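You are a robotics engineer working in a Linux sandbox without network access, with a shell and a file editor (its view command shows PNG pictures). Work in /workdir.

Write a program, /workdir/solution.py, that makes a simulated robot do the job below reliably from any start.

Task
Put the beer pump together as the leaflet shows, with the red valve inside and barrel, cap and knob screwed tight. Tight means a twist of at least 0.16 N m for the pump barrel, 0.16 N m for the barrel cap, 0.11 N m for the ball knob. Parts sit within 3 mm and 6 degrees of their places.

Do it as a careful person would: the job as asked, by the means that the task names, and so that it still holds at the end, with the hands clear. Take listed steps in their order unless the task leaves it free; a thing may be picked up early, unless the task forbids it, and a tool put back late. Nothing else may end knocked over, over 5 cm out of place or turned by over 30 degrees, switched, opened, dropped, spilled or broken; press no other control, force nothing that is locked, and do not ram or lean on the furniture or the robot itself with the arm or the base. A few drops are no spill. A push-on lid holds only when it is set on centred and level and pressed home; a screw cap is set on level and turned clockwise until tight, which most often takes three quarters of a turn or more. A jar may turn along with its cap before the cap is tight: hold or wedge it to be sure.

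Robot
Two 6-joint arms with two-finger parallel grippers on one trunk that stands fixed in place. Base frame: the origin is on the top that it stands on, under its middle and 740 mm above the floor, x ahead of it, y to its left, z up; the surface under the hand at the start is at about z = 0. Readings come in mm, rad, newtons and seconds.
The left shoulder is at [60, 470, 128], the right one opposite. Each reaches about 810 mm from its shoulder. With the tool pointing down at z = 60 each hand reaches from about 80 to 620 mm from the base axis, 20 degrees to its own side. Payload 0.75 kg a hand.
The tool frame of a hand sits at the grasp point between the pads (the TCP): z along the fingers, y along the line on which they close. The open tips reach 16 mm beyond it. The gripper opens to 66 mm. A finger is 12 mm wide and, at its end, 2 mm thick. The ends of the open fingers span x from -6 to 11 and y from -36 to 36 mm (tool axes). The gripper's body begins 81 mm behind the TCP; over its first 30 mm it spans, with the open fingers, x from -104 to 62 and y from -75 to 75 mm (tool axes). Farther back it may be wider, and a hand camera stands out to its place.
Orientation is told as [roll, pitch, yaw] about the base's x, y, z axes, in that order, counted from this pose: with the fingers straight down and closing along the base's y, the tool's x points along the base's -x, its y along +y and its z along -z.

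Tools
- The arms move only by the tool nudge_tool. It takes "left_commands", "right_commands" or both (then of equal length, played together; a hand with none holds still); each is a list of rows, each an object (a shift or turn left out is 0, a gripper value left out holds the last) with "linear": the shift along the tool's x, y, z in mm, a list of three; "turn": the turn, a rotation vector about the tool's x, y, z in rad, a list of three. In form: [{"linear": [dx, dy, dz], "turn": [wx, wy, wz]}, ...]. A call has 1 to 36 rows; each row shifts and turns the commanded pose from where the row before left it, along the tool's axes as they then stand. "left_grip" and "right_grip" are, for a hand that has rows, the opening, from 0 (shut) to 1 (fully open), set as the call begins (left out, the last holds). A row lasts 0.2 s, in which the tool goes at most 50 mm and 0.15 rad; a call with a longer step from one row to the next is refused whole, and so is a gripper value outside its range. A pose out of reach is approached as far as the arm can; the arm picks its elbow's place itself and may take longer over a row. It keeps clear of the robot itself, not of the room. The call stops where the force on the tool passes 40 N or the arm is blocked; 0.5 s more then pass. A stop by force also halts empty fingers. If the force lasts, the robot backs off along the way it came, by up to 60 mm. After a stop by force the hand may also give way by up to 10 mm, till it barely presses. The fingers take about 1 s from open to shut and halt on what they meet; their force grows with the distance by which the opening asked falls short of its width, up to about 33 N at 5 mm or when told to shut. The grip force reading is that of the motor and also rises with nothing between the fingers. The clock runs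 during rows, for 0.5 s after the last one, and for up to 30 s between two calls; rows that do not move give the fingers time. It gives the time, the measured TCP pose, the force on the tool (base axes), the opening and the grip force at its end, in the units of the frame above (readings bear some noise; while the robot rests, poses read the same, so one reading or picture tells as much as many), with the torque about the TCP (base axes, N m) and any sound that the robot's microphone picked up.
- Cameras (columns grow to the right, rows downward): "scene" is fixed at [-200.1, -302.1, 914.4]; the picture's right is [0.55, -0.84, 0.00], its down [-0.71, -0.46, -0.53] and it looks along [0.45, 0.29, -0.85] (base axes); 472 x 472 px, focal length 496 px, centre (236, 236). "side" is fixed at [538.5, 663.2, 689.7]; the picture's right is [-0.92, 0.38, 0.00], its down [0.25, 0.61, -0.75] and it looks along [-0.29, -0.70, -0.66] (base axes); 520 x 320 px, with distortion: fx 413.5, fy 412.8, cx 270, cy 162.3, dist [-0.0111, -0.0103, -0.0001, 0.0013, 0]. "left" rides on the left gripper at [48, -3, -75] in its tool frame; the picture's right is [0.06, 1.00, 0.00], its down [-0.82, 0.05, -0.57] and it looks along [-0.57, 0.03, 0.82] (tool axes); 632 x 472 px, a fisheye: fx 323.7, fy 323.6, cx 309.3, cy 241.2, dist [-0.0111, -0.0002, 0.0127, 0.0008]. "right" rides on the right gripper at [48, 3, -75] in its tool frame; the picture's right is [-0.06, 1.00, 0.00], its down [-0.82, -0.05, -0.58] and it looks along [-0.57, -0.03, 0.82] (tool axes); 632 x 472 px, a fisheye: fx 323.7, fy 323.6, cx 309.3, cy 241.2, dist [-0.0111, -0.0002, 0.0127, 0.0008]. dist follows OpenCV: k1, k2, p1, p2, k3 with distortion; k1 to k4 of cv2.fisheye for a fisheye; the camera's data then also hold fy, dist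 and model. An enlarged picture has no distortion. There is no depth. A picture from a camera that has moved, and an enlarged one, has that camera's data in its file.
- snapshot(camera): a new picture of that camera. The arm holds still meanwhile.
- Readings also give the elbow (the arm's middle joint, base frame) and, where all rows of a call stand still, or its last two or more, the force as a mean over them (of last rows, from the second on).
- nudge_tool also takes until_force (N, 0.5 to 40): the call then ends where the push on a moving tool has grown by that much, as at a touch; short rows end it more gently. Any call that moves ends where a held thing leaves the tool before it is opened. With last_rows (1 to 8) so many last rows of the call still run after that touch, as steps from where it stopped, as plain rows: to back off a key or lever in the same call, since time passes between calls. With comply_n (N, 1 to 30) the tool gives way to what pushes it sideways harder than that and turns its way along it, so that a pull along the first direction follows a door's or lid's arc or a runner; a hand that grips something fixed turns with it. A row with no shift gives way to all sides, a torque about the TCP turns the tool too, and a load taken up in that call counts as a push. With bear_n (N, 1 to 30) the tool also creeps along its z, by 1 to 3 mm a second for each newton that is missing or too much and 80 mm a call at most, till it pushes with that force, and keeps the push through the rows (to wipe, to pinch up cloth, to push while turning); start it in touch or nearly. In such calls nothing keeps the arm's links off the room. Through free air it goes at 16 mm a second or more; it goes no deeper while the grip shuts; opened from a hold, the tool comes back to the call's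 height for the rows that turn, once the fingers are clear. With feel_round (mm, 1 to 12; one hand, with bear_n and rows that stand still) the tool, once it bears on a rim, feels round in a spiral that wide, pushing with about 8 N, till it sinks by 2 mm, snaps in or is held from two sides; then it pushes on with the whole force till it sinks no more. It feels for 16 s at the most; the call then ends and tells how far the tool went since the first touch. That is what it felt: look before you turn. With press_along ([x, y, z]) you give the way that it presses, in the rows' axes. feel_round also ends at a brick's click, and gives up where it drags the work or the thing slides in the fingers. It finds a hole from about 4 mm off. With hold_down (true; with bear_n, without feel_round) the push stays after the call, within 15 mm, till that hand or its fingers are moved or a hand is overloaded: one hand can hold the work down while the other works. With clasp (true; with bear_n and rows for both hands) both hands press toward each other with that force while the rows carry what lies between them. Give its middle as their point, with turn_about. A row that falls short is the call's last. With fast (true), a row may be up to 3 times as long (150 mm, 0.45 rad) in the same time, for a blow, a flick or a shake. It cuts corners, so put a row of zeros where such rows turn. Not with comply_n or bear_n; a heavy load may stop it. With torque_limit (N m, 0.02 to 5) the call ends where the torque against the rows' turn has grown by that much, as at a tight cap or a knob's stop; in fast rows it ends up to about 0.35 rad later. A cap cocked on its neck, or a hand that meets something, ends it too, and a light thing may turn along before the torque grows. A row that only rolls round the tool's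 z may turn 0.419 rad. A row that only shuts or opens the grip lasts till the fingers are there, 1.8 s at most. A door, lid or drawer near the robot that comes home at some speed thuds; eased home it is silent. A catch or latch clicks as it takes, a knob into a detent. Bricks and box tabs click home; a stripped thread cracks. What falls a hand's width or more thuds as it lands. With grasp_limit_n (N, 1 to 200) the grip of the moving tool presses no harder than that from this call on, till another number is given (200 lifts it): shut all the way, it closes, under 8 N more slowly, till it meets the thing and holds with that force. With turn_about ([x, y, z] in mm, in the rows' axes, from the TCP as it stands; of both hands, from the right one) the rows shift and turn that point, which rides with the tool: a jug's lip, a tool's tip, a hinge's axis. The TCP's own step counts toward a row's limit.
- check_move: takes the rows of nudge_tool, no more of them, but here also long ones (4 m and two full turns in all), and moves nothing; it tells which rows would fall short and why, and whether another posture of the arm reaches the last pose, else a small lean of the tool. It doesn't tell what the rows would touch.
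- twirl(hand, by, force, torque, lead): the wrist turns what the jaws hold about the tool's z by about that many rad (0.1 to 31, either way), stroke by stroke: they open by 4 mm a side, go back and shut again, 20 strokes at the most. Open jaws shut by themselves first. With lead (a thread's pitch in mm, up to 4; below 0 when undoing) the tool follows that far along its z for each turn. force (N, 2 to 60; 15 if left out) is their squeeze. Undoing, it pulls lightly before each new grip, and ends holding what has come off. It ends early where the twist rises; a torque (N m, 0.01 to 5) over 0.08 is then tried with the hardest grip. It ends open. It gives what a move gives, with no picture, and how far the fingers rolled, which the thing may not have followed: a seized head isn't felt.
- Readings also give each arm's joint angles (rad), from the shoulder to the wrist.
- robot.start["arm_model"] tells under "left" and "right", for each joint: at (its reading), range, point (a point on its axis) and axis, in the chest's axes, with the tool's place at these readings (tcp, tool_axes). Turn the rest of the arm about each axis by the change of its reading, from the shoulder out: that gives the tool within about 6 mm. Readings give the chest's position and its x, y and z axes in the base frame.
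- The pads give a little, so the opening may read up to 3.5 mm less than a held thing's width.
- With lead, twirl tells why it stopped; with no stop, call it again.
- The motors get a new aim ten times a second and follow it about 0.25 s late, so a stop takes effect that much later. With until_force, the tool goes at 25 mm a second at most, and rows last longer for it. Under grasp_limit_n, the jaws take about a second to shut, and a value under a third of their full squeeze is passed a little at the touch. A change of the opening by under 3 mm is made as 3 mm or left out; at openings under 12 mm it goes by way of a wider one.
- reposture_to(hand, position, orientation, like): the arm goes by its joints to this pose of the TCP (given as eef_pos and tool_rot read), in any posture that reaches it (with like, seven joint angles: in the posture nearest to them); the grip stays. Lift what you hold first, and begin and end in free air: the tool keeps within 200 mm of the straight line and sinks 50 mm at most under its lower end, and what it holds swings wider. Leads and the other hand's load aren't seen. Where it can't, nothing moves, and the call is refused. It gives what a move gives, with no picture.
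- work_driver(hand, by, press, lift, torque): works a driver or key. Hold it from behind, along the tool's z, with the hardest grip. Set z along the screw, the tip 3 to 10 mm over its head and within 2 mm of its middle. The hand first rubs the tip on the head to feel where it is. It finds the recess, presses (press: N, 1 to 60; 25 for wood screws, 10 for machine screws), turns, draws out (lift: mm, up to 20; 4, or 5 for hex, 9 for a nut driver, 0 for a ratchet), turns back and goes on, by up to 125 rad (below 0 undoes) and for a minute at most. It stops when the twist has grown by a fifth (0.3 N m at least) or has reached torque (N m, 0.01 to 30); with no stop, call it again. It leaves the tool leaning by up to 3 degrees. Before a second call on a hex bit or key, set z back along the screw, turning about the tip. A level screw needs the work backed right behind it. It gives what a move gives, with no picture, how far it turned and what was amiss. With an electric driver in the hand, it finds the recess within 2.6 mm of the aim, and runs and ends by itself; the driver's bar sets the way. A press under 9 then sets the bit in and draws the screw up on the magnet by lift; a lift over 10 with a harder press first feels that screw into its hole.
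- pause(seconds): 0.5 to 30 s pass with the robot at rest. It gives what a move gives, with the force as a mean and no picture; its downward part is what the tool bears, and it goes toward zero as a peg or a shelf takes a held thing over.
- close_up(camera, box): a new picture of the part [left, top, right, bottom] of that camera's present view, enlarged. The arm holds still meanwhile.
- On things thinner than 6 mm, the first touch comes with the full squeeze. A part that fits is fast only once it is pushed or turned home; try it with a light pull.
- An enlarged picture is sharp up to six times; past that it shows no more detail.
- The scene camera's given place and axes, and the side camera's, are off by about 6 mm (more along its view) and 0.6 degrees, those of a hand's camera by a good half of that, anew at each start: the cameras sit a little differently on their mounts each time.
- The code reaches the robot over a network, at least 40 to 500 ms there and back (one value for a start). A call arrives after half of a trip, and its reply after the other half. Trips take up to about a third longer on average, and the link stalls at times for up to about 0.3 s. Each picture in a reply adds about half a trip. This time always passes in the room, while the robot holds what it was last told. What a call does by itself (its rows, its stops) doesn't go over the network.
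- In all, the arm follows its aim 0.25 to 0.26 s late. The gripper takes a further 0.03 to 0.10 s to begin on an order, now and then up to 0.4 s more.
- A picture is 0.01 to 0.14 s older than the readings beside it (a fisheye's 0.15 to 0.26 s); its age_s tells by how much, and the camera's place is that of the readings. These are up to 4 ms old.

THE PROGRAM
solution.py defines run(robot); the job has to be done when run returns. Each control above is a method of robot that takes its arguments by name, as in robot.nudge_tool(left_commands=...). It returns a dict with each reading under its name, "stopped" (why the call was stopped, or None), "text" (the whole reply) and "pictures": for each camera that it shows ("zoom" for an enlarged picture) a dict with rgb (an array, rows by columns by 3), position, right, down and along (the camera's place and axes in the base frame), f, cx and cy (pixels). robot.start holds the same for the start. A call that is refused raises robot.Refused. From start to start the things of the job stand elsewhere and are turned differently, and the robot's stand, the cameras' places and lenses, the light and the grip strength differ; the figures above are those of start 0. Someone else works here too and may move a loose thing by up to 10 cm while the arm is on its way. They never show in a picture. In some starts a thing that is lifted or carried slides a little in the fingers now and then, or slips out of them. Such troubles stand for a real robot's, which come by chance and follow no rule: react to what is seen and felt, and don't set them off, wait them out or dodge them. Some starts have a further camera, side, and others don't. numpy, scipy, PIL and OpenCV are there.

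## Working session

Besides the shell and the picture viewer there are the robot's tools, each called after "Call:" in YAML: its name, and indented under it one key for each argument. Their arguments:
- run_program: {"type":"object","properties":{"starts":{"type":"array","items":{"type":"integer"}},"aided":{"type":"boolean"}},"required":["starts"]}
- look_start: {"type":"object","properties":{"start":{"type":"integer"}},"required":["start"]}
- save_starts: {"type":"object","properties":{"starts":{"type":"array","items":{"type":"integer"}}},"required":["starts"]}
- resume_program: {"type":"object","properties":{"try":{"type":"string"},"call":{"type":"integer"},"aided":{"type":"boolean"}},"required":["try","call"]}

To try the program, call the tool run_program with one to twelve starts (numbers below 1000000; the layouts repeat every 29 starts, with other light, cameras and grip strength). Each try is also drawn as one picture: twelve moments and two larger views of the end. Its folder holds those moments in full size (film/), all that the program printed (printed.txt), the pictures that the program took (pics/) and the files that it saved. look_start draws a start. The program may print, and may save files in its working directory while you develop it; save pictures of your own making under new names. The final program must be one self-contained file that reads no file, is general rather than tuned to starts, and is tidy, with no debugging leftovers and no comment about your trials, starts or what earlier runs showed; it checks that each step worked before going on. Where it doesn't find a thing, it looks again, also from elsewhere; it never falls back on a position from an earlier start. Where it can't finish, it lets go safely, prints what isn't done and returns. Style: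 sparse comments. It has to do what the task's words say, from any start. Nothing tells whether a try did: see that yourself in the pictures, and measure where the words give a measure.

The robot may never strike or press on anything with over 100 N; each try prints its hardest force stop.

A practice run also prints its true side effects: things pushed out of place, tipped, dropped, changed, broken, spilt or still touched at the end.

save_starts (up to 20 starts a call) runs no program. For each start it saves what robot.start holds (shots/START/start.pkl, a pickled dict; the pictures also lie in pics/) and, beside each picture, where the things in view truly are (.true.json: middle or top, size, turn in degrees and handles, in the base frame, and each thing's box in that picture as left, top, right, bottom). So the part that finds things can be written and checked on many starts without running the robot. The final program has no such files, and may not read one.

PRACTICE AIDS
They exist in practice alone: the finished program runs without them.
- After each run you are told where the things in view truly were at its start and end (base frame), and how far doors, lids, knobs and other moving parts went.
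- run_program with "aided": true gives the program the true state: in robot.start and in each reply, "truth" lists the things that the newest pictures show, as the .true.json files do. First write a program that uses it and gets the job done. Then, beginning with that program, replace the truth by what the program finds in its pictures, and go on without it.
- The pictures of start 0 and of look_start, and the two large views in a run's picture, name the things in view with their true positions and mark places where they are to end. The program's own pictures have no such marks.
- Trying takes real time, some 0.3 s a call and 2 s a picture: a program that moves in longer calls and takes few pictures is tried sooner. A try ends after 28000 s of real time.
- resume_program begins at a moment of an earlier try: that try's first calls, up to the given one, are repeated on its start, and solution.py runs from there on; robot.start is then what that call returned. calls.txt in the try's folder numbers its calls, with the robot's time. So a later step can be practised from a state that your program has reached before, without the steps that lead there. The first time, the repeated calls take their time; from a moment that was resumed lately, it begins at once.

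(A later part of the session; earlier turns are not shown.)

```bash
cd /workdir && cat src/g_handling.py; cat exp/aid.py; cat /tmp/sub.py /tmp/rec.py; cat dev.py
```

```text
# ---------------------------------------------------------------- picking up and setting down

class Grip:
    """A part's pose in the tool frame. With no slant the fingers come down along its axis."""

    def __init__(self, part, hold, slant=0.0, frame=Pose()):
        self.part, self.slant = part, slant
        self.height, self.width, depth = hold
        R = about(1, slant) @ DOWNWARD
        self.pose = Pose(vec(0, 0, depth) - self.height * R[:, 2], R) @ frame.inv()
        self.opening = min(self.width + 22, OPENING)
        balls = part.placed(self.pose)
        between = np.abs(balls[:, 0]) < balls[:, 3] + 14
        self.back = float(np.clip(np.max(balls[between, 3] - balls[between, 2], initial=0) + 28, 45, 85))
        palm = hand_balls(self.width)[10:]
        self.possible = (cdist(balls[:, :3], palm[:, :3]) - balls[:, 3:] - palm[:, 3]).min() > 4

    def backed(self, tool, share=1.0):
        return tool.moved(-share * self.back * tool.z)


# One way to apply a grip: how good it is, the tool's pose, and the part's.
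Take = namedtuple("Take", "score arm grip tool face")


def best_of(takes):
    return max(filter(None, takes), key=lambda take: take.score, default=None)


def centred(pose, height):
    """A held part's pose once the closing pads have centred it and squared it up."""
    R = swing(pose.z, pose.z * (1, 0, 1)) @ pose.R
    return Pose(pose.at(height) * (1, 0, 1) - height * R[:, 2], R)


def matched(tool, held, goal):
    """The tool pose nearest to `tool` that gives what it holds the goal's place and axis."""
    R = swing(tool.R @ held.z, goal.z) @ tool.R
    return Pose(goal.p - R @ held.p, R)


class Handling(Senses):
    def faces(self, part, pose):
        """The poses that are all the same to a grip on the part."""
        if part is self.body:
            return spun(pose, (0, np.pi))
        return spun(pose, [a + b for a in (0, np.pi) for b in (0, 0.15, -0.15)] if lying(pose) else ALL_ROUND)

    def take(self, arm, grip, faces, skip=(), lift=25.0):
        """The best way to apply this grip to any of the faces; None if all are blocked."""
        held, leave = grip.pose.inv(), 3.5 * (arm.held is grip)
        tools = [face @ held for face in faces]
        keep = [i for i, tool in enumerate(tools) if tool.z[2] < 0.05 + 0.03 * leave and tool(TIPS)[:, 2].min() > 1.2 - leave]
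        if not keep or not grip.possible:
            return None
        stages = (lambda t: t, lambda t: grip.backed(t, 0.5), grip.backed, lambda t: t.moved(lift * UP))
        Q = np.stack([arm.postures([stage(tools[i]) for i in keep]) for stage in stages], 1)
        free = leeway(Q).min(1)
        ok = (free > 0.06 - 0.01 * leave) & (np.nan_to_num(np.abs(Q - Q[:, :1]).max((1, 2))) < 0.8)
        if not ok.any():
            return None
        keep, Q, free = np.array(keep)[ok], Q[ok], free[ok]
        skip = (grip.part, self.other(arm)) + skip
        room = arm.room(Q.reshape(-1, 6), skip, width=grip.opening, load=False, slim=5.5).reshape(-1, 4)
        score = (np.minimum(room[:, 0], 14) + np.minimum(room[:, 1:].min(1), 25)) / 39 + 2 * np.minimum(free, 0.3)
        score -= [abs(tools[i].R[2, 1]) + 0.3 * (1 + tools[i].z[2]) for i in keep] + 0.02 * np.abs(Q[:, 0] - arm.q).max(1)
        ok = room.min(1) > 5 - leave
        k = np.argmax(np.where(ok, score, -9))
        return Take(score[k], arm, grip, tools[keep[k]], faces[keep[k]]) if ok[k] else None

    def close_on(self, arm, grip, tool):
        """Goes in from the backed pose and shuts the fingers. Tells whether they met what they should."""
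        arm.line(grip.backed(tool, 0.6))
        arm.line(tool.moved(UP - 3 * tool.z), 12)
        arm.settle(tool, 0.8)
        arm.grip(0)
        print("close", arm.hand, grip.part.name, "width %.1f" % arm.width, tool.inv()(arm.pose.p))  #dbg
        if -6.5 < arm.width - grip.width < 2.5:
            return True
        self.let_go(arm, grip)
        return False

    def let_go(self, arm, grip):
        arm.held = arm.steadies = None
        arm.grip(grip.opening)
        for share in (1, 0.6, 0.3):
            if arm.straight(arm.pose, grip.backed(arm.pose, share)):
                arm.line(grip.backed(arm.pose, share), 14)
                break

    def grasp(self, arm, grip, face):
        if self.close_on(arm, grip, face @ grip.pose.inv()):
            grip.pose = centred(arm.pose.inv() @ (grip.part.pose if grip.part is self.body else face), grip.height)
            arm.held = grip
        return bool(arm.held)

    def pick(self, take):
        """Tells whether the part is now held; if not, it has at least been looked at anew."""
        _, arm, grip, tool, face = take
        part = grip.part
        self.park(self.other(arm))
        arm.go(grip.backed(tool), grip=grip.opening)
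        if not self.inspect(arm, part):
            return False
        if part is self.body:
            face = max(self.faces(part, part.pose), key=lambda f: f.R[:, 0] @ face.R[:, 0])
        else:
            face = Pose(part.pose.p, swing(face.z, part.pose.z) @ face.R)
        if not self.grasp(arm, grip, face):
            part.lose()
            return False
        arm.line(arm.pose.moved(25 * UP), 10)
        arm.check_hold()
        return True

    def place(self, arm, faces):
        grip, part = arm.held, arm.held.part
        take = self.take(arm, grip, faces)
        if not take:
            raise Trouble("there is no room to set the %s down" % part.name)
        arm.go(take.tool.moved(25 * UP))
        self.inspect_held(arm)
        tool = matched(take.tool, grip.pose, take.face)
        arm.line(tool.moved(4 * UP), 10)
        arm.settle(tool.moved(3 * UP), 1.5)
        arm.line(tool.moved(-0.8 * UP), 3, learn=False)
        self.rest()
        arm.check_hold()
        print("place", part.name, (arm.pose @ grip.pose).p - take.face.p)  #dbg
        part.pose = part.laid(arm.pose @ grip.pose)
        self.let_go(arm, grip)

    def bare_spots(self, part, rest):
        """Where the part would fit in that rest, and how good each place is."""
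        X = spots(30)
        spare = self.free_radius(X, (part,)) - 30 - (part.length / 2 if 1 < rest[0] < 2 else part.radius)
        worth = np.minimum(spare, 30) / 60 - np.linalg.norm(X - part.middle(), axis=1) / 1000
        return X[spare > 0], worth[spare > 0]

    def all_ways(self, part, rest, spot):
        spins = (0, np.pi) if 1 < rest[0] < 2 else (0,)
        return [face for yaw in ALL_ROUND for face in spun(part.resting(rest, spot, yaw), spins)]

    def plan_shift(self, part, rest, merit):
        """How to take the part and where to set it down in that rest, so that merit(pose) is good."""
        now, faces, takes = part.rest_of(part.pose)[0], self.faces(part, part.pose), []
        for slant in np.arange(-23, 24) * 0.12:
            if max(abs(abs(slant) - now), abs(abs(slant) - rest[0])) < 1.35:
                for hold in part.holds:
                    grip = Grip(part, hold, slant)
                    takes += filter(None, (self.take(arm, grip, faces) for arm in self.arms))
        takes = [(take.score - 0.004 * abs(take.grip.height - 0.55 * part.length), take) for take in takes]
        takes = sorted(takes, key=lambda t: -t[0])[:30]
        places = [(worth + merit(part.resting(rest, spot, 0)), spot) for spot, worth in zip(*self.bare_spots(part, rest)) if takes]
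        plans, tried = [], 0
        for worth, spot in sorted(places, key=lambda p: -p[0])[:60]:
            if worth < -3 or tried >= 5:
                break
            faces = self.all_ways(part, rest, spot)
            for score, take in takes:
                put = self.take(take.arm, take.grip, faces)
                plans += [(worth + score + put.score, take, faces)] if put else []
            tried += bool(plans)
        return max(plans, key=lambda plan: plan[0])[1:] if plans else None

    def put_down(self, arm):
        """Sets the load down, any way up that it can rest."""
        part = arm.held.part
        part.pose = arm.pose @ arm.held.pose
        for rest in part.rests:
            X, worth = self.bare_spots(part, rest)
            for spot in X[np.argsort(-worth)[:40]]:
                faces = self.all_ways(part, rest, spot)
                if self.take(arm, arm.held, faces):
                    return self.place(arm, faces)
        raise Trouble("there is no room to set the %s down" % part.name)

import pickle, time, os
np.set_printoptions(precision=2, suppress=True, linewidth=200)
N = dict(calls=0, pics=0, view=None, fits=[])
_print = print
def print(*a, **k):
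    if str(a[0]).startswith(('Trouble','Not done','END','CUT','rss','  SOUND','  tighten')): _print(*a, **k)
    with open("trace.txt", "a") as f: _print("   >>", *a, file=f)
def flush_view():
    v = N["view"]
    if v is None: return
    im = (255 * (v.rgb[..., ::-1] / 255.) ** .8).astype(np.uint8).copy(); best = {}
    for view, shape, F in N["fits"]:
        k = id(shape.rings)
        if k not in best or F.score > best[k][2].score: best[k] = (view, shape, F)
    txt = "%d c%d %s" % (N["pics"], N["at"], v.arm.hand[0])
    for view, shape, F in best.values():
        if F.share > 0.2:
            s = Sight(view, shape, F.pose)
            for p, k, ok in zip(s.px, s.known, s.seen):
                if ok: cv2.circle(im, tuple(int(x) for x in np.round(p * 16)), 16, ((0, 255, 255) if k else (255, 80, 0)) if F.share > .5 else (0, 0, 255), -1, cv2.LINE_AA, 4)
        txt += " %.2f" % F.share
    cv2.putText(im, txt, (5, 22), 0, 0.7, (0, 0, 0), 4); cv2.putText(im, txt, (5, 22), 0, 0.7, (255, 255, 255), 2)
    cv2.imwrite("ov%03d.jpg" % N["pics"], im)
    d = dict(pic=N["pic"], hand=v.arm.hand, q=v.q, at=(v.at.p, v.at.R), front=v.front.astype(np.float32), errors=N["errors"], width=N["width"],
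             fits=[(pp(view.at), len(shape.rings), shape.floor, pp(F.pose), F.share) for view, shape, F in best.values()])
    pickle.dump(d, open("rec%03d.pkl" % N["pics"], "wb"))
    N["view"], N["fits"] = None, []
_view_of, _fit, _call = Arm.view_of, fit, World.call
def view_of(self, pic):
    flush_view(); v = _view_of(self, pic)
    N.update(view=v, pic=pic, pics=N["pics"] + 1, at=N["calls"], errors=self.errors.copy(), width=self.width)
    return v
def fit(view, shape, *a, **k):
    F = _fit(view, shape, *a, **k)
    if N["view"] is not None and view.rgb is N["view"].rgb: N["fits"].append((view, shape, F))
    return F
def call(self, name, **k):
    r = _call(self, name, **k); N["calls"] += 1
    h = [a for a in self.arms if a.hand + "_commands" in k or k.get("camera") == a.hand]
    self.active = h or getattr(self, "active", [])
    o = {x: (len(y) if x.endswith("commands") else (round(y, 3) if isinstance(y, float) else y)) for x, y in k.items()}
    t = "%d %s %s t=%s" % (N["calls"], name[:5], " ".join("%s=%s" % (x.replace("_commands", ""), y) for x, y in o.items()), r.get("clock"))
    if "clock" in r:
        for a in self.active:
            t += " | %s p %s z %s F %s tw %.2f q6 %.2f w %.1f" % (a.hand[0], np.round(a.pose.p, 1), np.round(a.pose.z[:2] * 57.3, 1), np.round(r.get(a.hand + "_mean force", r[a.hand + "_ft_force"]), 1), a.twist, a.q[5], a.width)
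        if r["stopped"]:
            t += " STOP " + str(r["stopped"])
            if "torque" not in r["stopped"]: _print("  STOP", N["calls"], r["stopped"][:90])
        snd = [l for l in r["text"].split("\n") if "sound" in l.lower() or "heard" in l.lower()]
        if snd: print("  SOUND", N["calls"], snd)
    else: t += " pic %d" % (N["pics"] + 1)
    self.last = r
    with open("trace.txt", "a") as f: f.write(t + "\n")
    return r
Arm.view_of, World.call = view_of, call
def pp(p): return None if p is None else (p.p, p.R)
def up(p): return None if p is None else Pose(*p)
def save(w, tag):
    w.call("pause", seconds=0.5)
    S = dict(n=N["calls"], start=dict(w.start), parts=[pp(p.pose) for p in w.parts], leaflet=pp(w.leaflet), todo=len(w.todo), top=w.top.hand, stand=pp(w.stand), is_on=w.is_on,
             stands=w.calibration.stands, sights=[(s[0].hand, s[1], s[2], pp(s[3]), s[4]) for s in w.calibration.sights],
             arms=[dict(errors=a.errors, slack=a.slack, aim=pp(a.aim), **{n: g and (w.parts.index(g.part), g.height, g.width, g.slant, pp(g.pose)) for n, g in (("held", a.held), ("steadies", a.steadies))}) for a in w.arms])
    pickle.dump(S, open("ck_%s.pkl" % tag, "wb")); print("== ck", tag, "call", N["calls"], "pics", N["pics"], "cpu %.0f" % time.process_time())
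def load(robot, f):
    S = pickle.load(open(f, "rb")); now = robot.start
    class R:
        start = S["start"]; Refused = robot.Refused
        def __getattr__(s, n): return getattr(robot, n)
    w = _Job(R()); N["calls"] = S["n"]; w.doubt = 0; w.overviews = []
    while len(w.todo) > S["todo"]: w.body.take_on(w.todo.pop(0))
    for p, x in zip(w.parts, S["parts"]): p.pose = up(x)
    w.leaflet, w.stand, w.is_on = up(S["leaflet"]), up(S["stand"]), S["is_on"]
    A = {a.hand: a for a in w.arms}; w.top = A[S["top"]]; w.helper = w.other(w.top)
    w.calibration.stands = S["stands"]; w.calibration.sights = [(A[s[0]], s[1], s[2], up(s[3]), s[4]) for s in S["sights"]]
    for a, d in zip(w.arms, S["arms"]):
        a.update(now); a.errors, a.slack, a.aim = d["errors"], d["slack"], up(d["aim"])
        for n in ("held", "steadies"):
            if d[n]:
                i, h, wd, sl, ps = d[n]; g = Grip(w.parts[i], (h, wd, 0), sl); g.pose = up(ps); setattr(a, n, g)
    return w
_Job = Job
def hook(name, tag):
    f = getattr(_Job, name)
    def g(self, *a):
        save(self, tag(self, *a)); return f(self, *a)
    setattr(_Job, name, g)
hook("mount", lambda w, p: p.name.split()[1])
hook("screw", lambda w, p: p.name.split()[1] + "_on")
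def stand_body(self, f=_Job.stand_body):
    print("found", [(p.name.split()[1], p.pose and p.middle().round().tolist()) for p in self.parts], self.leaflet and (self.leaflet.p[:2], round(np.degrees(bearing(self.leaflet.R[:, 0])) - 90)))
    save(self, "stand"); f(self)
_Job.stand_body = stand_body
_run = run
def run(robot):
    try: _run(robot)
    finally: flush_view(); print("END calls", N["calls"], "pics", N["pics"], "cpu %.0f" % time.process_time())
class Cut(BaseException): pass
MOVES = []
_call2 = World.call
def call2(self, name, **k):
    r = _call2(self, name, **k)
    if "clock" in r:
        MOVES.append((N["calls"], name, [(a.hand, a.q.copy(), a.joints_of(a.aim, a.q), a.slack.copy(), bool(a.held or a.steadies)) for a in self.arms]))
        if r["clock"] > LIMIT: raise Cut()
    return r
World.call = call2
LIMIT = 2100
_attempt, TR = attempt, []
def attempt(step):
    ok = _attempt(step)
    if not ok: TR.append(1)
    if len(TR) > 3: raise Cut()
    return ok
_run2 = run
def run(robot):
    import resource
    try: _run2(robot)
    except Cut: print("CUT")
    finally:
        pickle.dump(MOVES, open("moves.pkl", "wb")); print("rss", resource.getrusage(0).ru_maxrss // 1024)
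def sub(p,pairs):
    p='/workdir/src/'+p; s=open(p).read()
    for a,b in pairs:
        assert s.count(a)==1,(p,a,s.count(a))
        s=s.replace(a,b)
    open(p,'w').write(s)
exec(open('/workdir/dev.py').read())
def recs(run):
    for f in sorted(glob.glob(f'/workdir/runs/{run}/rec*.pkl')):
        yield int(f[-7:-4]), pickle.load(open(f,'rb'))
def rec(run,k): return pickle.load(open(f'/workdir/runs/{run}/rec{k:03d}.pkl','rb'))
def view_from(d):
    v=View(d['pic'],Pose(*d['at'])); v.front=d['front'].astype(float); return v
def stand_pic(run):
    for l in open(f'/workdir/runs/{run}/trace.txt'):
        if '== ck stand' in l: return int(l.split('pics')[1].split()[0])
def held_recs(runs):
    P=make_parts(); nr={len(p.shape.rings):p for p in P}
    out=[]
    for run in runs:
        lines=open(f'/workdir/runs/{run}/trace.txt').read().split('\n'); pic=0
        for i,l in enumerate(lines):
            if ' pic ' in l and not l.startswith('   >>'): pic=int(l.split(' pic ')[1].split()[0])
            if l.startswith('   >> held'):
                name=' '.join(l.split()[2:4]); lu=lines[i+1].startswith('   >> line up')
                out.append((run,pic,name,lu,l[6:]+(' || '+lines[i+1][6:] if lu else '')))
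    return out
def assembled(name):
    P=make_parts(); b=P[0]
    for p in P[2:]:
        if p.name==name: return b,p
        b.take_on(p)
    return b,b
RUNS=['032_start%d'%s for s in (1,2,3,4,5,7,8,10,11,12,18)]
def pose_of(d,held=None):
    for at,n,floor,pose,share in d['fits'][::-1]:
        if held is None or (norm(at[0])<100)==held: return Pose(*at),Pose(*pose)
def tagged(runs,tag):
    out=[]
    for run in runs:
        pic=0
        for l in open(f'/workdir/runs/{run}/trace.txt').read().split('\n'):
            if ' pic ' in l and not l.startswith('   >>'): pic=int(l.split(' pic ')[1].split()[0])
            if l.startswith('   >> '+tag): out.append((run,pic,l[6:]))
    return out
def side(v,pose,zc,half=25,n=600,marks=()):
    g=np.linspace(-half,half,n); x,y=np.meshgrid(g,g)
    e=v.at.p-pose.at(zc); f=unit(e-(e@pose.z)*pose.z); r=np.cross(pose.z,f)
    up=np.cross(unit(e),r)
    X=pose.at(zc)+x[...,None]*r-y[...,None]*up
    im=(255*(sample(v.rgb,v.project(X))[...,::-1]/255.)**.7).astype(np.uint8)
    for rr,z in marks:
        for a in np.linspace(0,6.283,24,endpoint=False):
            P=pose.at(z)+rr*(np.cos(a)*r+np.sin(a)*f); d=P-v.at.p
            Y=v.at.p+d*((-e)@unit(e))/(d@unit(e))-pose.at(zc)
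            cv2.circle(im,(int(16*((Y@r)/half+1)*(n-1)/2),int(16*(1-(Y@up)/half)*(n-1)/2)),20,(0,255,255),-1,cv2.LINE_AA,4)
    return label(im,'el %.0f'%np.degrees(np.arcsin(unit(e)@pose.z)))
import pickle,glob,os,sys,json,time
np_=__import__('numpy'); np_.set_printoptions(precision=2,suppress=True,linewidth=200)
for f in sorted(glob.glob('/workdir/src/*.py')): exec(compile(open(f).read(),f,'exec'))
def draw(view,shape,pose,im=None,gamma=1,r=18):
    if im is None: im=(255*(view.rgb[...,::-1]/255.)**gamma).astype(np.uint8).copy()
    s=Sight(view,shape,pose)
    for p,k,ok in zip(s.px,s.known,s.seen):
        if ok: cv2.circle(im,tuple(int(x) for x in np.round(p*16)),r,(0,255,255) if k else (255,80,0),-1,cv2.LINE_AA,4)
    return im
def sheet(ims,cols,out='/workdir/v/a.png',scale=1):
    h=max(i.shape[0] for i in ims); w=max(i.shape[1] for i in ims)
    S=np.zeros((-(-len(ims)//cols)*h,cols*w,3),np.uint8)
    for k,i in enumerate(ims): S[(k//cols)*h:(k//cols)*h+i.shape[0],(k%cols)*w:(k%cols)*w+i.shape[1]]=i
    if scale!=1: S=cv2.resize(S,None,fx=scale,fy=scale,interpolation=cv2.INTER_AREA)
    cv2.imwrite(out,S)
def label(im,t,y=22):
    cv2.putText(im,str(t),(5,y),0,0.6,(0,0,0),4);cv2.putText(im,str(t),(5,y),0,0.6,(255,255,255),1); return im
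class Still:
    Refused=ValueError
    def __init__(s,n): s.start=pickle.load(open(f'/workdir/shots/{n}/start.pkl','rb'))
def truth(n):
    T={}
    for f in glob.glob(f'/workdir/shots/{n}/pics/*.true.json'):
        for t in json.load(open(f))['things']: T[t['name']]=t
    return T
def true_pose(p,T):
    t=T.get({"pump body":"beer pump body"}.get(p.name,p.name))
    if not t: return None
    c=vec(*t['centre']); yaw=np.radians(t['yaw']); tilt=np.radians(t['tilt'])
    if p.name=='pump body':
        R=about(2,yaw+np.pi/2); return Pose(c*(1,1,0)+R@vec(17,0,0),R)
    R=about(2,yaw)@about(1,tilt); return Pose(c-R[:,2]*p.length/2,R)
def true_leaflet(T):
    t=T['leaflet']; return Pose(vec(*t['centre'])*(1,1,0),about(2,np.radians(t['yaw']+90)))
```

```bash
cd /workdir && cat src/h_pump.py
```

```text
# ---------------------------------------------------------------- putting the pump together

# How far the wrist rolls either way, and the places tried when a part doesn't go in (mm).
STROKE = 2.8
NEARBY = [vec(0, 0, 0)] * 2 + [1.6 * heading(a) for a in (0, 2.1, 4.2)]


class Job(Handling):
    def __init__(self, robot):
        super().__init__(robot)
        self.top, self.helper = self.arms
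        self.todo = self.parts[2:]
        self.stand, self.is_on = None, False

    def seat_of(self, part):
        return self.body.pose.moved(part.seat.height * UP)

    def get_ready(self):
        for view in self.overviews[:2]:
            self.scan(view, [self.body])
        self.survey([self.body])
        if self.doubt:
            self.calibrate(5, 190)
            self.review_leaflet()
            self.look_at_leaflet()
        self.survey(self.parts[:2] + self.todo)

    # ---- where to work

    def sweep(self, part, pose):
        """Balls that cover the upper hand while it screws the part onto a pump body at that pose."""
        grip, seat = Grip(part, part.holds[0]), pose.moved((part.seat.height + 3) * UP)
        Q = self.top.postures([face @ grip.pose.inv() for face in spun(seat, ALL_ROUND[::2])])
        X, radii = self.top.balls(Q[np.isfinite(Q).all(1)], width=grip.opening, load=False)
        return np.c_[X.reshape(-1, 3), np.tile(radii, len(X))]

    def steadying(self, part, pose, skip=()):
        """How the helper holds the pump against the twist on this part: by the rod, the barrel or a wing."""
        body, take = self.body, None
        self.reserved = self.sweep(part, pose)
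        if part is not self.barrel:
            hold, slants = ((234, 8, 4), (1.3, 1.4, 1.5)) if part is self.knob else ((135, 38, 2), (1.0, 1.15, 1.3, 1.45))
            take = best_of(self.take(self.helper, Grip(body, hold, s * slant), spun(pose, ALL_ROUND), skip, 0)
                           for slant in slants for s in (1, -1))
        if not take and part is not self.knob:
            wings = [Grip(body, (0, 16, 0), -s * slant, Pose([0, s * 54, 35], about(2, np.pi / 2)))
                     for slant in (0.8, 0.9, 1.0, 1.1, 1.2) for s in (1, -1)]
            take = best_of(self.take(self.helper, grip, [pose], skip, 0) for grip in wings)
        self.reserved = self.reserved[:0]
        return take

    def suits(self, pose):
        """How well both hands can work on a pump that stands there; None if they can't."""
        turn = bearing(pose.p - shoulder(self.top.hand))
        Q = self.top.postures([Pose(pose.p + z * UP, tool_axes(turn)) for z in (100, 190, 290, 350)])
        if leeway(Q).min() < 0.08:
            return None
        Q = np.concatenate([Q + (0, 0, 0, 0, 0, a) for a in np.linspace(-STROKE, STROKE, 9)])
        if self.top.room(Q[np.arange(len(Q)) % 4 > 0], (self.body, self.helper), load=False).min() < 15:
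            return None
        holds = [self.steadying(part, pose, tuple(self.todo[:k + 1])) for k, part in enumerate(self.todo) if part.seat.pitch]
        return np.mean([hold.score for hold in holds]) if all(holds) else None

    def plan_stand(self):
        """Which hand works from above, and where the pump body is to stand for that."""
        body, X, plans = self.body, spots(20), []
        free, others = self.free_radius(X, (body,)), self.obstacles((body,))
        for self.top, self.helper in (self.arms, self.arms[::-1]):
            take = self.take_body()
            worth = np.minimum(free - 85, 25) / 40 - np.linalg.norm(X - (230, 140 * SIDE[self.top.hand], 0), axis=1) / 150
            worth += 0.6 * any(self.direct(part) for part in self.todo if part is self.plunger)
            poses = [Pose(X[k], about(2, yaw) @ body.pose.R) for k in np.argsort(-worth)[:40] if take and free[k] > 62
                     for yaw in (0, 0.4, -0.4)]
            found = []
            for pose in poses:
                balls = body.placed(pose)
                clear = np.all(cdist(balls[:, :3], others[:, :3]) - balls[:, 3:] - others[:, 3] > 15)
                score = clear and self.take(self.top, take.grip, [pose @ body.pose.inv() @ take.face]) and self.suits(pose)
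                if score:
                    found.append((score + worth[np.argmin(cdist([pose.p], X))] + 0.3 * take.score, take, pose))
                if len(found) > 5:
                    break
            plans += found
        return max(plans, key=lambda plan: plan[0])[1:] if plans else None

    def take_body(self):
        for slant in (0, 0.2, 0.4, 0.8, 1.1):
            grips = [Grip(self.body, self.body.holds[0], s * slant) for s in (1, -1)]
            take = best_of(self.take(self.top, grip, self.faces(self.body, self.body.pose)) for grip in grips)
            if take:
                return take
        return None

    def stand_body(self):
        for _ in range(5):
            self.survey([self.body] + self.todo)
            plan = self.plan_stand()
            if not plan:
                self.move_aside(vec(230, 140 * np.sign(self.body.pose.p[1] + 0.1), 0))
                continue
            take, pose = plan
            self.top, self.helper = take.arm, self.other(take.arm)
            print("stand", self.top.hand, pose.p, bearing(pose.R[:, 0]), take.grip.slant)  #dbg
            if self.pick(take):
                self.place(self.top, [pose])
                self.calibrate(4, 60)
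                self.stand = self.body.pose
                return
        raise Trouble("the pump body can't be stood where both hands reach it")

    def move_aside(self, place, keep=None):
        """Moves the loose part that lies nearest to a place away from it."""
        for part in sorted((p for p in self.todo if p is not keep), key=lambda p: norm((p.middle() - place)[:2])):
            plan = self.plan_shift(part, part.rest_of(part.pose), lambda pose: min(norm((pose.p - place)[:2]) - 200, 0) / 20)
            if plan:
                return self.shift(*plan)
        raise Trouble("nothing can be moved out of the way")

    # ---- getting a part into the upper hand

    def direct(self, part, pose=None):
        """The take from which the part can go straight onto the pump."""
        return self.take(self.top, Grip(part, part.holds[0]), self.faces(part, pose or part.pose))

    def shift(self, take, faces):
        print("shift", take.grip.part.name, take.arm.hand, "slant %.2f" % take.grip.slant, take.grip.height, faces[0].p, faces[0].z[2])  #dbg
        if self.pick(take):
            self.place(take.arm, faces)

    def plan_fetch(self, part):
        """A shift that stands the part up for the upper hand, or else lays it where that is easier."""
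        def ready(pose):
            take = self.direct(part, pose)
            return take.score if take else -9

        return (self.plan_shift(part, part.rests[0], ready)
                or self.plan_shift(part, part.rests[1], lambda pose: -norm((pose.p - (300, 0, 0))[:2]) / 150))

    def fetch(self, part):
        for _ in range(8):
            self.survey([self.body] + self.todo)
            take = self.direct(part)
            plan = not take and self.plan_fetch(part)
            if plan:
                self.shift(*plan)
            elif not take:
                self.move_aside(part.middle(), part)
            elif self.pick(take):
                return
        raise Trouble("the %s can't be picked up" % part.name)

    # ---- setting it on

    def over(self, part):
        """The tool pose that seats the held part, with the wrist wound back if it is to be screwed."""
        arm, seat = self.top, part.seat
        tools = [face @ arm.held.pose.inv() for face in spun(self.seat_of(part), ALL_ROUND)]
        Q = np.stack([arm.postures([tool.moved(h * UP) for tool in tools]) for h in (0, seat.entry / 2, seat.entry + 18)], 1)
        free = leeway(Q).min(1)
        ok = np.nonzero(free > 0.055)[0]
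        if not len(ok):
            raise Trouble("the %s arm can't reach over the pump" % arm.hand)
        room = arm.room(Q[ok].reshape(-1, 6), (self.body,), load=False).reshape(len(ok), -1).min(1)
        roll = np.abs(Q[ok, 0, 5] - (STROKE * SIDE[arm.hand] if seat.pitch else arm.q[5]))
        return tools[ok[np.argmax(np.minimum(room, 25) / 25 + np.minimum(free[ok], 0.2) - 0.1 * roll)]]

    def line_up(self, part):
        """Measures the held part and the top of the pump in one picture. Tells whether the pump is there."""
        arm, body = self.top, self.body
        load, floor = part.placed(arm.pose @ arm.held.pose), max(part.seat.height + part.seat.hidden - 60, 0)
        view = arm.close_up(np.r_[load, body.placed()[body.balls[:, 2] > floor - 10]], 6)
        self.inspect_held(arm, view)
        view = view.behind(part.placed(arm.pose @ arm.held.pose))
        F = fit(view, body.shape.above(floor), body.pose, (4, 4, 0.8, 0.002, 0.002, 0.05), 6)
        print("line up", "%.2f %.2f" % (F.share, F.shown), offset(F.pose, body.pose)[:3])  #dbg
        if F.share > 0.45:
            body.pose = body.laid(F.pose)
        return F.share > 0.45 or F.shown < 0.1

    def rise(self, part):
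        """How far the held part is above its seat."""
        self.rest()
        return (self.top.pose @ self.top.held.pose).p[2] - part.seat.height

    def lower(self, part, tool):
        """Lowers the part in stages. Tells whether it went all the way, without being held up."""
        arm, seat = self.top, part.seat
        stages = [seat.entry - 7] * (seat.entry > seat.start + 10) + [seat.start + 9] * (seat.entry > 50)
        for height in stages + [seat.start - (4 if seat.pitch else 2)]:
            touch = {"until_force": 14.0} if height == seat.start + 9 else {}
            arm.line(tool.moved(height * UP), 4, learn=False, **touch)
            rise = self.rise(part)
            print("  lower", height, "%.1f" % rise, tool.inv()(arm.pose.p)[:2])  #dbg
            if rise > max(height + 4.5, seat.start + (3.5 if seat.pitch else 6)):
                return False
        return True

    def set_on(self, part):
        arm, seat = self.top, part.seat
        self.park(self.helper)
        arm.go(self.over(part).moved((seat.entry + 18) * UP))
        for miss in NEARBY:
            if not self.line_up(part):
                raise Trouble("the pump isn't where it stood")
            if part is self.knob and not self.helper.steadies:
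                self.steady(part)
            tool = matched(arm.pose, arm.held.pose, self.seat_of(part).moved(miss))
            arm.line(tool.moved((seat.entry + 6) * UP), 8)
            arm.settle(tool.moved((seat.entry + 5) * UP), 0.5, arm.held.pose.p)
            arm.check_hold()
            self.is_on = self.lower(part, tool)
            if self.is_on:
                return
            self.lift_off(part)
        raise Trouble("the %s doesn't go on" % part.name)

    # ---- screwing it tight

    def steady(self, part):
        take = self.steadying(part, self.body.pose)
        if take:
            self.helper.go(take.grip.backed(take.tool), grip=take.grip.opening)
            if self.close_on(self.helper, take.grip, take.tool):
                self.helper.steadies = take.grip

    def regrip(self, part):
        arm, grip = self.top, self.top.held
        arm.press(0)
        height = self.rise(part) + part.seat.height
        arm.grip(grip.opening)
        arm.roll(-STROKE - arm.rolled, 0.4)
        grip.pose = Grip(part, part.holds[0]).pose
        arm.settle(matched(arm.pose, grip.pose, self.body.pose.moved(height * UP)), 0.6)
        grip.pose = Pose(arm.pose.inv()(self.body.pose.at(height)) * (0, 0, 1), grip.pose.R)
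        arm.grip(0)
        arm.check_hold()

    def screw(self, part):
        """Turns the part stroke by stroke till the twist says that it is tight."""
        arm, seat = self.top, part.seat
        if not self.helper.steadies:
            self.steady(part)
        due, turned = 2 * np.pi * seat.start / seat.pitch, 0.0
        while turned < 1.3 * due + 14:
            if arm.rolled > STROKE - 0.5:
                self.regrip(part)
            arm.press(seat.push * (1.3 if turned > due + 6 else 1))
            before = arm.rolled
            stopped = arm.roll(STROKE - before, 0.16 if turned < 0.6 * due else 0.08, torque_limit=seat.twist)
            turned += arm.rolled - before
            print("  stroke %.1f rise %.1f twist %.2f" % (turned, self.rise(part), arm.twist), stopped, (arm.pose.p - self.body.pose.p)[:2])  #dbg
            if (stopped or turned > due + 6) and self.tighten(part):
                if self.rise(part) > 2.5 and turned < 0.6 * due:
                    arm.roll(-min(arm.rolled + STROKE, 1.5), 0.1)
                    continue
                return arm.press(0)
        raise Trouble("the %s doesn't get tight" % part.name)

    def tighten(self, part):
        """Twists on in small steps. Tells whether the part resists as a tight one does."""
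        arm, seat, twists = self.top, part.seat, []
        if arm.rolled > STROKE - 0.2:
            self.regrip(part)
        arm.press(seat.push)
        while len(twists) < 10 and max(twists, default=0) < 1.9 * seat.twist:
            arm.roll(0.025, 0.025)
            twists.append(arm.twist)
        print("  tighten", np.round(twists, 2))  #dbg
        return twists[-1] > 1.9 * seat.twist or np.mean(sorted(twists)[-3:]) > 1.3 * seat.twist

    # ---- checking

    def release(self):
        for arm in self.top, self.helper:
            if arm.held or arm.steadies:
                self.let_go(arm, arm.held or arm.steadies)

    def measure(self, part):
        """From the side: how far above its seat the part sits on the pump. None if it isn't there."""
        seat = self.seat_of(part)
        balls = part.placed(seat)
        balls = balls[balls[:, 2] > part.seat.height + part.seat.hidden]
        part.pose, shape = seat, part.shape.above(part.seat.hidden - 0.5)
        self.park(self.top)
        Q = self.lookouts(self.helper, balls[:, :3].mean(0), 140, 220, (0.2, 1.2), 1500)
        for q in [q for q in tour(Q, self.helper.q, 5) if self.helper.route(q)][:3] if len(Q) else ():
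            self.helper.go(q)
            view = self.helper.close_up(balls, 12)
            F = max((fit(view, shape, seat.moved(h * UP), (1.5, 1.5, 4, 0.02, 0.02, 0.01), 3) for h in (0, 5, 10)), key=lambda F: F.share)
            print("measure", part.name, "%.2f %.2f" % (F.share, F.shown), F.pose.p - seat.p, F.pose.z[:2])  #dbg
            if F.share > 0.5 and F.shown > 0.4:
                part.pose = seat.moved((F.pose.p - seat.p) * UP)
                return F.pose.p[2] - seat.p[2]
        part.lose()
        return None

    def take_again(self, part):
        """Grips a part that is on the pump already; takes it off if it hasn't gone on as far as it should."""
        arm = self.top
        self.park(self.helper)
        take = self.take(arm, Grip(part, part.holds[0]), self.faces(part, part.pose), (self.body,))
        if take:
            arm.go(take.grip.backed(take.tool), grip=take.grip.opening)
        if not take or not self.grasp(arm, take.grip, take.face):
            raise Trouble("the %s can't be gripped on the pump" % part.name)
        if self.rise(part) > part.seat.start + 2.8:
            self.lift_off(part)

    def lift_off(self, part):
        self.is_on = False
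        self.top.line(self.top.pose.moved(max(part.seat.entry + 18 - self.rise(part), 0) * UP), 8, learn=False)
        self.top.check_hold()

    def mount(self, part):
        if not self.is_on:
            self.fetch(part)
        elif part.seat.pitch or part.pose.p[2] > part.seat.height + 2.8:
            self.take_again(part)
        if not self.is_on:
            self.set_on(part)
        if part.seat.pitch:
            self.screw(part)
        part.pose = self.seat_of(part)
        self.release()
        rise = self.measure(part)
        if rise is None or rise > 2.8:
            raise Trouble("the %s doesn't sit in its place" % part.name)
        self.body.take_on(part)
        self.todo.remove(part)
        part.pose, self.is_on = None, False
        print("The %s is in place." % part.name)

    # ---- the whole job

    def stand_clear(self):
        """Lets go of everything without dropping it, and draws both hands back."""
        self.ceiling, self.reserved = 0, self.reserved[:0]
        if self.is_on and self.top.held:
            self.top.press(0)
            self.top.held.part.pose = self.top.pose @ self.top.held.pose
            self.release()
        for arm in self.arms:
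            if arm.steadies:
                self.let_go(arm, arm.steadies)
        for arm in self.arms:
            if arm.held:
                self.put_down(arm)
        for arm in sorted(self.arms, key=lambda arm: -arm.pose.p[2]):
            self.park(arm)

    def take_stock(self):
        """After trouble: finds the pump again, and whether the part in hand has stayed on it."""
        self.stand_clear()
        if not self.stand:
            return
        part, suspect = self.todo[0], self.is_on
        if self.is_on:
            part.lose()
        self.survey([self.body])
        self.calibrate(2, 60)
        if suspect or (not part.pose and norm((part.last_seen - self.body.pose.p)[:2]) < 60):
            self.is_on = self.measure(part) is not None

    def work(self):
        self.get_ready()
        moved = not self.stand or np.abs(offset(self.body.pose, self.stand) / (20, 20, 20, 1, 1, 0.3)).max() > 1
        if not self.is_on and moved and not (self.stand and self.suits(self.body.pose)):
            self.stand_body()
        while self.todo:
            self.mount(self.todo[0])


def attempt(step):
    try:
        step()
        return True
    except Exception as trouble:
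        isinstance(trouble, Trouble) or __import__("traceback").print_exc()  #dbg
        print("Trouble: %s." % trouble)
        return False


def run(robot):
    job, troubles = Job(robot), []
    while job.todo and troubles.count(len(job.todo)) < 4:
        if not ((not troubles or attempt(job.take_stock)) and attempt(job.work)):
            troubles.append(len(job.todo))
    attempt(job.stand_clear)
    for part in job.todo:
        print("Not done: the %s isn't fitted." % part.name)
```

```bash
cd /workdir && grep -n "== ck stand" -A60 runs/032_start1/trace.txt | cut -c1-200 | head -70; grep -h "tighten" runs/032_*/trace.txt | cut -c1-160 | tail -50
```

```text
72:   >> == ck stand call 57 pics 26 cpu 125
73-   >> stand left [170.  80.   0.] 0.40126347405704027 0
74-58 nudge left=6 left_grip=1.0 t=234.6 | l p [256.2  -0.5 120. ] z [ 0.2 -0.2] F [-2.4  6.6 -0.8] tw -0.08 q6 -1.95 w 66.0
75-59 pause seconds=0.7 t=236.0 | l p [255.8  -0.8 119.6] z [ 0.1 -0.3] F [-2.   5.8 -0.7] tw -0.06 q6 -1.95 w 66.0
76-60 close camera=left box=[158, 64, 459, 318] t=None pic 27
77-   >> inspect pump body 0.88 1.00 [-0.31  0.08  0.45]
78-61 nudge left=2 t=238.0 | l p [256.6  -0.8 100.1] z [ 0.1 -0.1] F [-0.1 -0.1  1.5] tw 0.04 q6 -1.96 w 66.0
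79-62 nudge left=4 t=239.6 | l p [256.6   0.1  74.1] z [-0.1  0.1] F [ 0.  -0.3  1.6] tw -0.04 q6 -1.95 w 66.0
80-63 pause seconds=0.7 t=241.0 | l p [256.5   0.9  72.2] z [-0.1  0.1] F [ 0.6 -1.7  1.4] tw -0.02 q6 -1.95 w 66.0
81-64 nudge left=1 t=242.0 | l p [257.1   1.4  68.8] z [-0.1  0. ] F [ 0.5 -0.3  0.8] tw 0.07 q6 -1.95 w 66.0
82-65 pause seconds=0.7 t=243.4 | l p [257.2   1.6  68.4] z [-0.2  0. ] F [ 0.3 -1.2  1.4] tw 0.04 q6 -1.95 w 66.0
83-66 nudge left=1 t=244.4 | l p [256.8   1.   69. ] z [0.  0.2] F [-1.7  3.4 -0.2] tw -0.02 q6 -1.95 w 66.0
84-67 pause seconds=0.7 t=245.9 | l p [256.8   0.7  69. ] z [0.  0.2] F [-0.6  2.3  0. ] tw -0.01 q6 -1.95 w 66.0
85-68 nudge left=1 left_grip=0.0 t=247.7 | l p [256.4   0.7  69. ] z [0.1 0.3] F [-1.   3.2  0.2] tw 0.01 q6 -1.95 w 47.2
86-69 pause seconds=0.7 t=249.1 | l p [256.4   0.6  69. ] z [0.1 0.3] F [-1.5  3.7 -0. ] tw 0.03 q6 -1.95 w 47.2
87-   >> close left pump body width 47.2 [-0.76 -0.28  1.03]
88-70 nudge left=4 t=250.7 | l p [254.9   3.9  79.8] z [-0.6  1.9] F [ 0.7 -1.3 -8.4] tw 0.01 q6 -1.95 w 47.2
89-71 nudge left=7 t=252.9 | l p [168.6  78.2  96.6] z [-0.1 -0.2] F [ 0.5 -0.6 -4. ] tw -0.05 q6 -1.43 w 47.2
90-72 pause seconds=0.7 t=254.3 | l p [168.4  78.6  96. ] z [-0.1 -0.2] F [ 0.4  0.1 -4.1] tw -0.02 q6 -1.43 w 47.2
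91-73 close camera=left box=[117, 71, 507, 413] t=None pic 28
92-   >> held pump body ['0.90', '0.91', '0.91', '0.91', '0.90'] [ 0.84  0.14 -0.92] [ 0. -0.  0.]
93-74 nudge left=4 t=257.2 | l p [168.6  79.5  73.2] z [0.2 0.2] F [ 0.8 -0.3 -4.2] tw -0.03 q6 -1.43 w 47.2
94-75 pause seconds=0.7 t=258.7 | l p [168.4  79.6  72.8] z [0.2 0.3] F [ 0.5 -0.2 -4.5] tw -0.03 q6 -1.43 w 47.2
95-76 nudge left=3 t=260.1 | l p [168.8  79.3  69.4] z [0.2 0.2] F [0.9 0.3 2. ] tw -0.09 q6 -1.43 w 47.2
96-77 pause seconds=0.7 t=261.5 | l p [168.9  79.3  69.4] z [0.2 0.2] F [ 1.1 -0.3  3.4] tw -0.07 q6 -1.43 w 47.2
97-   >> place pump body [ 0.66 -0.05  1.38]
98-78 nudge left=1 left_grip=1.0 t=262.6 | l p [169.2  77.6  69.2] z [ 0.4 -0.3] F [ 0.7 -1.6  1.7] tw -0.10 q6 -1.42 w 66.0
99-79 pause seconds=0.7 t=264.1 | l p [169.1  77.8  69.1] z [ 0.4 -0.3] F [ 0.8 -1.6  0.7] tw -0.05 q6 -1.42 w 66.0
100-80 nudge left=5 t=265.8 | l p [168.2  79.5 114.2] z [0.2 0.5] F [-0.3 -0.5 -2.5] tw -0.01 q6 -1.42 w 66.0
101-81 nudge left=3 left_grip=1.0 t=267.8 | l p [177.7  95.6 167.6] z [-1.6 -6. ] F [ 1.9 -4.3  0.3] tw -0.07 q6 -1.36 w 66.0
102-82 pause seconds=0.7 t=269.3 | l p [177.5  96.  167.7] z [-1.6 -6. ] F [ 1.1 -3.9  0.2] tw -0.05 q6 -1.36 w 66.0
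103-83 close camera=left box=[188, 63, 425, 263] t=None pic 29
104-84 nudge left=21 left_grip=1.0 t=275.1 | l p [168.4 241.5 133.6] z [  6.9 -42.3] F [0.6 0.4 0.8] tw -0.03 q6 -0.77 w 66.0
105-85 pause seconds=0.7 t=276.6 | l p [168.3 241.6 133. ] z [  7.  -42.2] F [1.  1.  2.1] tw -0.04 q6 -0.76 w 66.0
106-86 close camera=left box=[164, 55, 337, 208] t=None pic 30
107-87 nudge left=20 left_grip=1.0 t=282.2 | l p [ 91.7 -26.8 171.6] z [21.9 15.3] F [ 1.   8.9 -2.4] tw -0.08 q6 1.88 w 66.0
108-88 pause seconds=0.7 t=283.7 | l p [ 91.7 -27.  171.8] z [22.  15.2] F [ 1.   9.2 -2.4] tw -0.06 q6 1.88 w 66.0
109-89 close camera=left box=[272, 75, 458, 234] t=None pic 31
110-90 nudge left=22 left_grip=1.0 t=290.2 | l p [ 65.1 197.9 110.4] z [ 34.5 -28.2] F [-0.3 -1.   1.2] tw -0.02 q6 2.29 w 66.0
111-91 pause seconds=0.7 t=291.7 | l p [ 64.7 197.7 109.6] z [ 34.4 -28.3] F [-0.3 -1.4  0.8] tw -0.00 q6 2.29 w 66.0
112-92 close camera=left box=[168, 73, 353, 243] t=None pic 32
113-   >> cal left [1. 2. 2. 1. 1. 1. 2. 2. 2. 2. 2. 2. 2. 1.] [169.32  79.7    0.  ]
114-93 nudge left=14 left_grip=1.0 t=298.1 | l p [151.6 353.  302. ] z [ 11.1 -12.5] F [ 0.1 -1.1  2.3] tw 0.07 q6 0.06 w 66.0
115-94 nudge right=11 right_grip=1.0 t=301.5 | r p [134.  -37.4 216.2] z [-2.9 25.5] F [ 0.4 -0.4  1.1] tw -0.02 q6 0.06 w 66.0
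116-95 pause seconds=0.7 t=302.9 | r p [133.6 -37.4 215.2] z [-3.  25.5] F [0.  0.2 1.6] tw -0.03 q6 0.06 w 66.0
117-96 close camera=right box=[193, 76, 355, 207] t=None pic 33
118-97 nudge right=17 right_grip=1.0 t=307.9 | r p [290.  -15.4 143.5] z [-42.6  11.7] F [ 0.  -0.7  0.9] tw -0.06 q6 -1.57 w 66.0
119-98 pause seconds=0.7 t=309.4 | r p [290.  -15.4 142.6] z [-42.6  11.7] F [-0.7 -1.   1.3] tw -0.03 q6 -1.57 w 66.0
120-99 close camera=right box=[183, 61, 332, 222] t=None pic 34
121-100 nudge right=31 right_grip=1.0 t=317.2 | r p [ 65.7 -50.2 136.5] z [19.9 39. ] F [0.3 0.  1.4] tw -0.02 q6 2.27 w 66.0
122-101 pause seconds=0.7 t=318.7 | r p [ 65.8 -50.4 135.7] z [19.9 38.9] F [-0.5  0.   2.2] tw -0.05 q6 2.27 w 66.0
123-102 close camera=right box=[209, 76, 383, 225] t=None pic 35
124-103 nudge right=14 right_grip=1.0 t=323.2 | r p [137.3  78.9 154.2] z [15.4 -0.9] F [ 0.2 -8.  -2.8] tw 0.02 q6 2.33 w 66.0
125-104 pause seconds=0.7 t=324.6 | r p [137.   79.1 154.4] z [15.3 -1. ] F [-0.7 -9.2 -2.1] tw 0.02 q6 2.33 w 66.0
126-105 close camera=right box=[173, 0, 395, 226] t=None pic 36
127-   >> cal right [2. 2. 2. 2. 1. 2. 2. 3. 2. 1. 2. 2. 2. 1. 3. 3. 2. 2.] [169.84  79.38   0.  ]
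128-106 pause seconds=0.5 t=328.8 | r p [137.7  79.7 154.6] z [15.2 -1. ] F [-0.5 -7.2 -0.9] tw 0.03 q6 2.33 w 66.0
129-   >> == ck valve call 106 pics 36 cpu 152
130-107 nudge right=17 right_grip=1.0 t=333.4 | r p [ 150.3 -350.4  302.5] z [10.8 12.9] F [1.8 0.4 2.9] tw -0.02 q6 0.09 w 66.0
131-108 nudge left=18 left_grip=0.652 t=337.8 | l p [440.5 346.9  73.3] z [0.2 0.6] F [ 1.1 -0.1  1.2] tw -0.05 q6 0.84 w 43.0
132-109 pause seconds=0.7 t=339.2 | l p [440.2 347.   72.7] z [0.2 0.6] F [ 0.4 -0.4  1.9] tw -0.07 q6 0.84 w 43.0
   >>   tighten [0.13 0.34 0.32 0.32 0.32 0.36 0.35 0.33 0.37 0.37]
   >>   tighten [0.1  0.26 0.25 0.29 0.33 0.32 0.37 0.36 0.39]
   >>   tighten [0.14 0.11 0.2  0.18 0.19 0.14 0.12 0.17 0.17 0.18]
   >>   tighten [0.19 0.34 0.34 0.36 0.31 0.37 0.32 0.38 0.49]
   >>   tighten [0.28 0.31 0.36 0.3  0.34 0.36 0.36 0.33 0.37 0.48]
   >>   tighten [0.17 0.15 0.18 0.16 0.2  0.2  0.2  0.18 0.14 0.16]
   >>   tighten [0.2  0.3  0.36 0.33 0.36 0.38 0.37 0.34 0.45]
   >>   tighten [0.31 0.34 0.32 0.31 0.33 0.37 0.33 0.37 0.66]
   >>   tighten [0.12 0.2  0.21 0.19 0.19 0.17 0.19 0.19 0.23 0.19]
   >>   tighten [0.11 0.35 0.35 0.4 ]
   >>   tighten [0.38]
   >>   tighten [0.12 0.4 ]
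   >>   tighten [0.12 0.18 0.16 0.17 0.18 0.1  0.21 0.15 0.15 0.14]
   >>   tighten [0.16 0.37 0.36 0.36 0.37 0.34 0.38]
   >>   tighten [0.11 0.12 0.15 0.15 0.12 0.14 0.1  0.1  0.09 0.1 ]
   >>   tighten [0.19 0.29 0.28 0.37 0.35 0.36 0.36 0.37 0.38]
   >>   tighten [0.11 0.15 0.14 0.13 0.18 0.17 0.18 0.17 0.16 0.16]
   >>   tighten [0.09 0.33 0.39]
   >>   tighten [0.28 0.34 0.38 0.37 0.36 0.39]
   >>   tighten [0.31 0.34 0.34 0.36 0.38 0.34 0.36 0.35 0.37 0.52]
   >>   tighten [0.14 0.17 0.19 0.15 0.15 0.15 0.21 0.22 0.15 0.16]
   >>   tighten [0.12 0.32 0.36 0.32 0.34 0.36 0.38 0.39]
   >>   tighten [0.13 0.36 0.33 0.35 0.34 0.26 0.34 0.35 0.4 ]
   >>   tighten [0.16 0.18 0.17 0.2  0.17 0.2  0.15 0.23 0.19 0.19]
   >>   tighten [0.14 0.35 0.39]
   >>   tighten [0.05 0.53]
   >>   tighten [0.37 0.32 0.35 0.32 0.37 0.33 0.39]
   >>   tighten [0.15 0.3  0.32 0.31 0.35 0.36 0.35 0.44]
   >>   tighten [0.11 0.39]
   >>   tighten [0.14 0.2  0.14 0.14 0.23 0.17 0.16 0.14 0.2  0.14]
```

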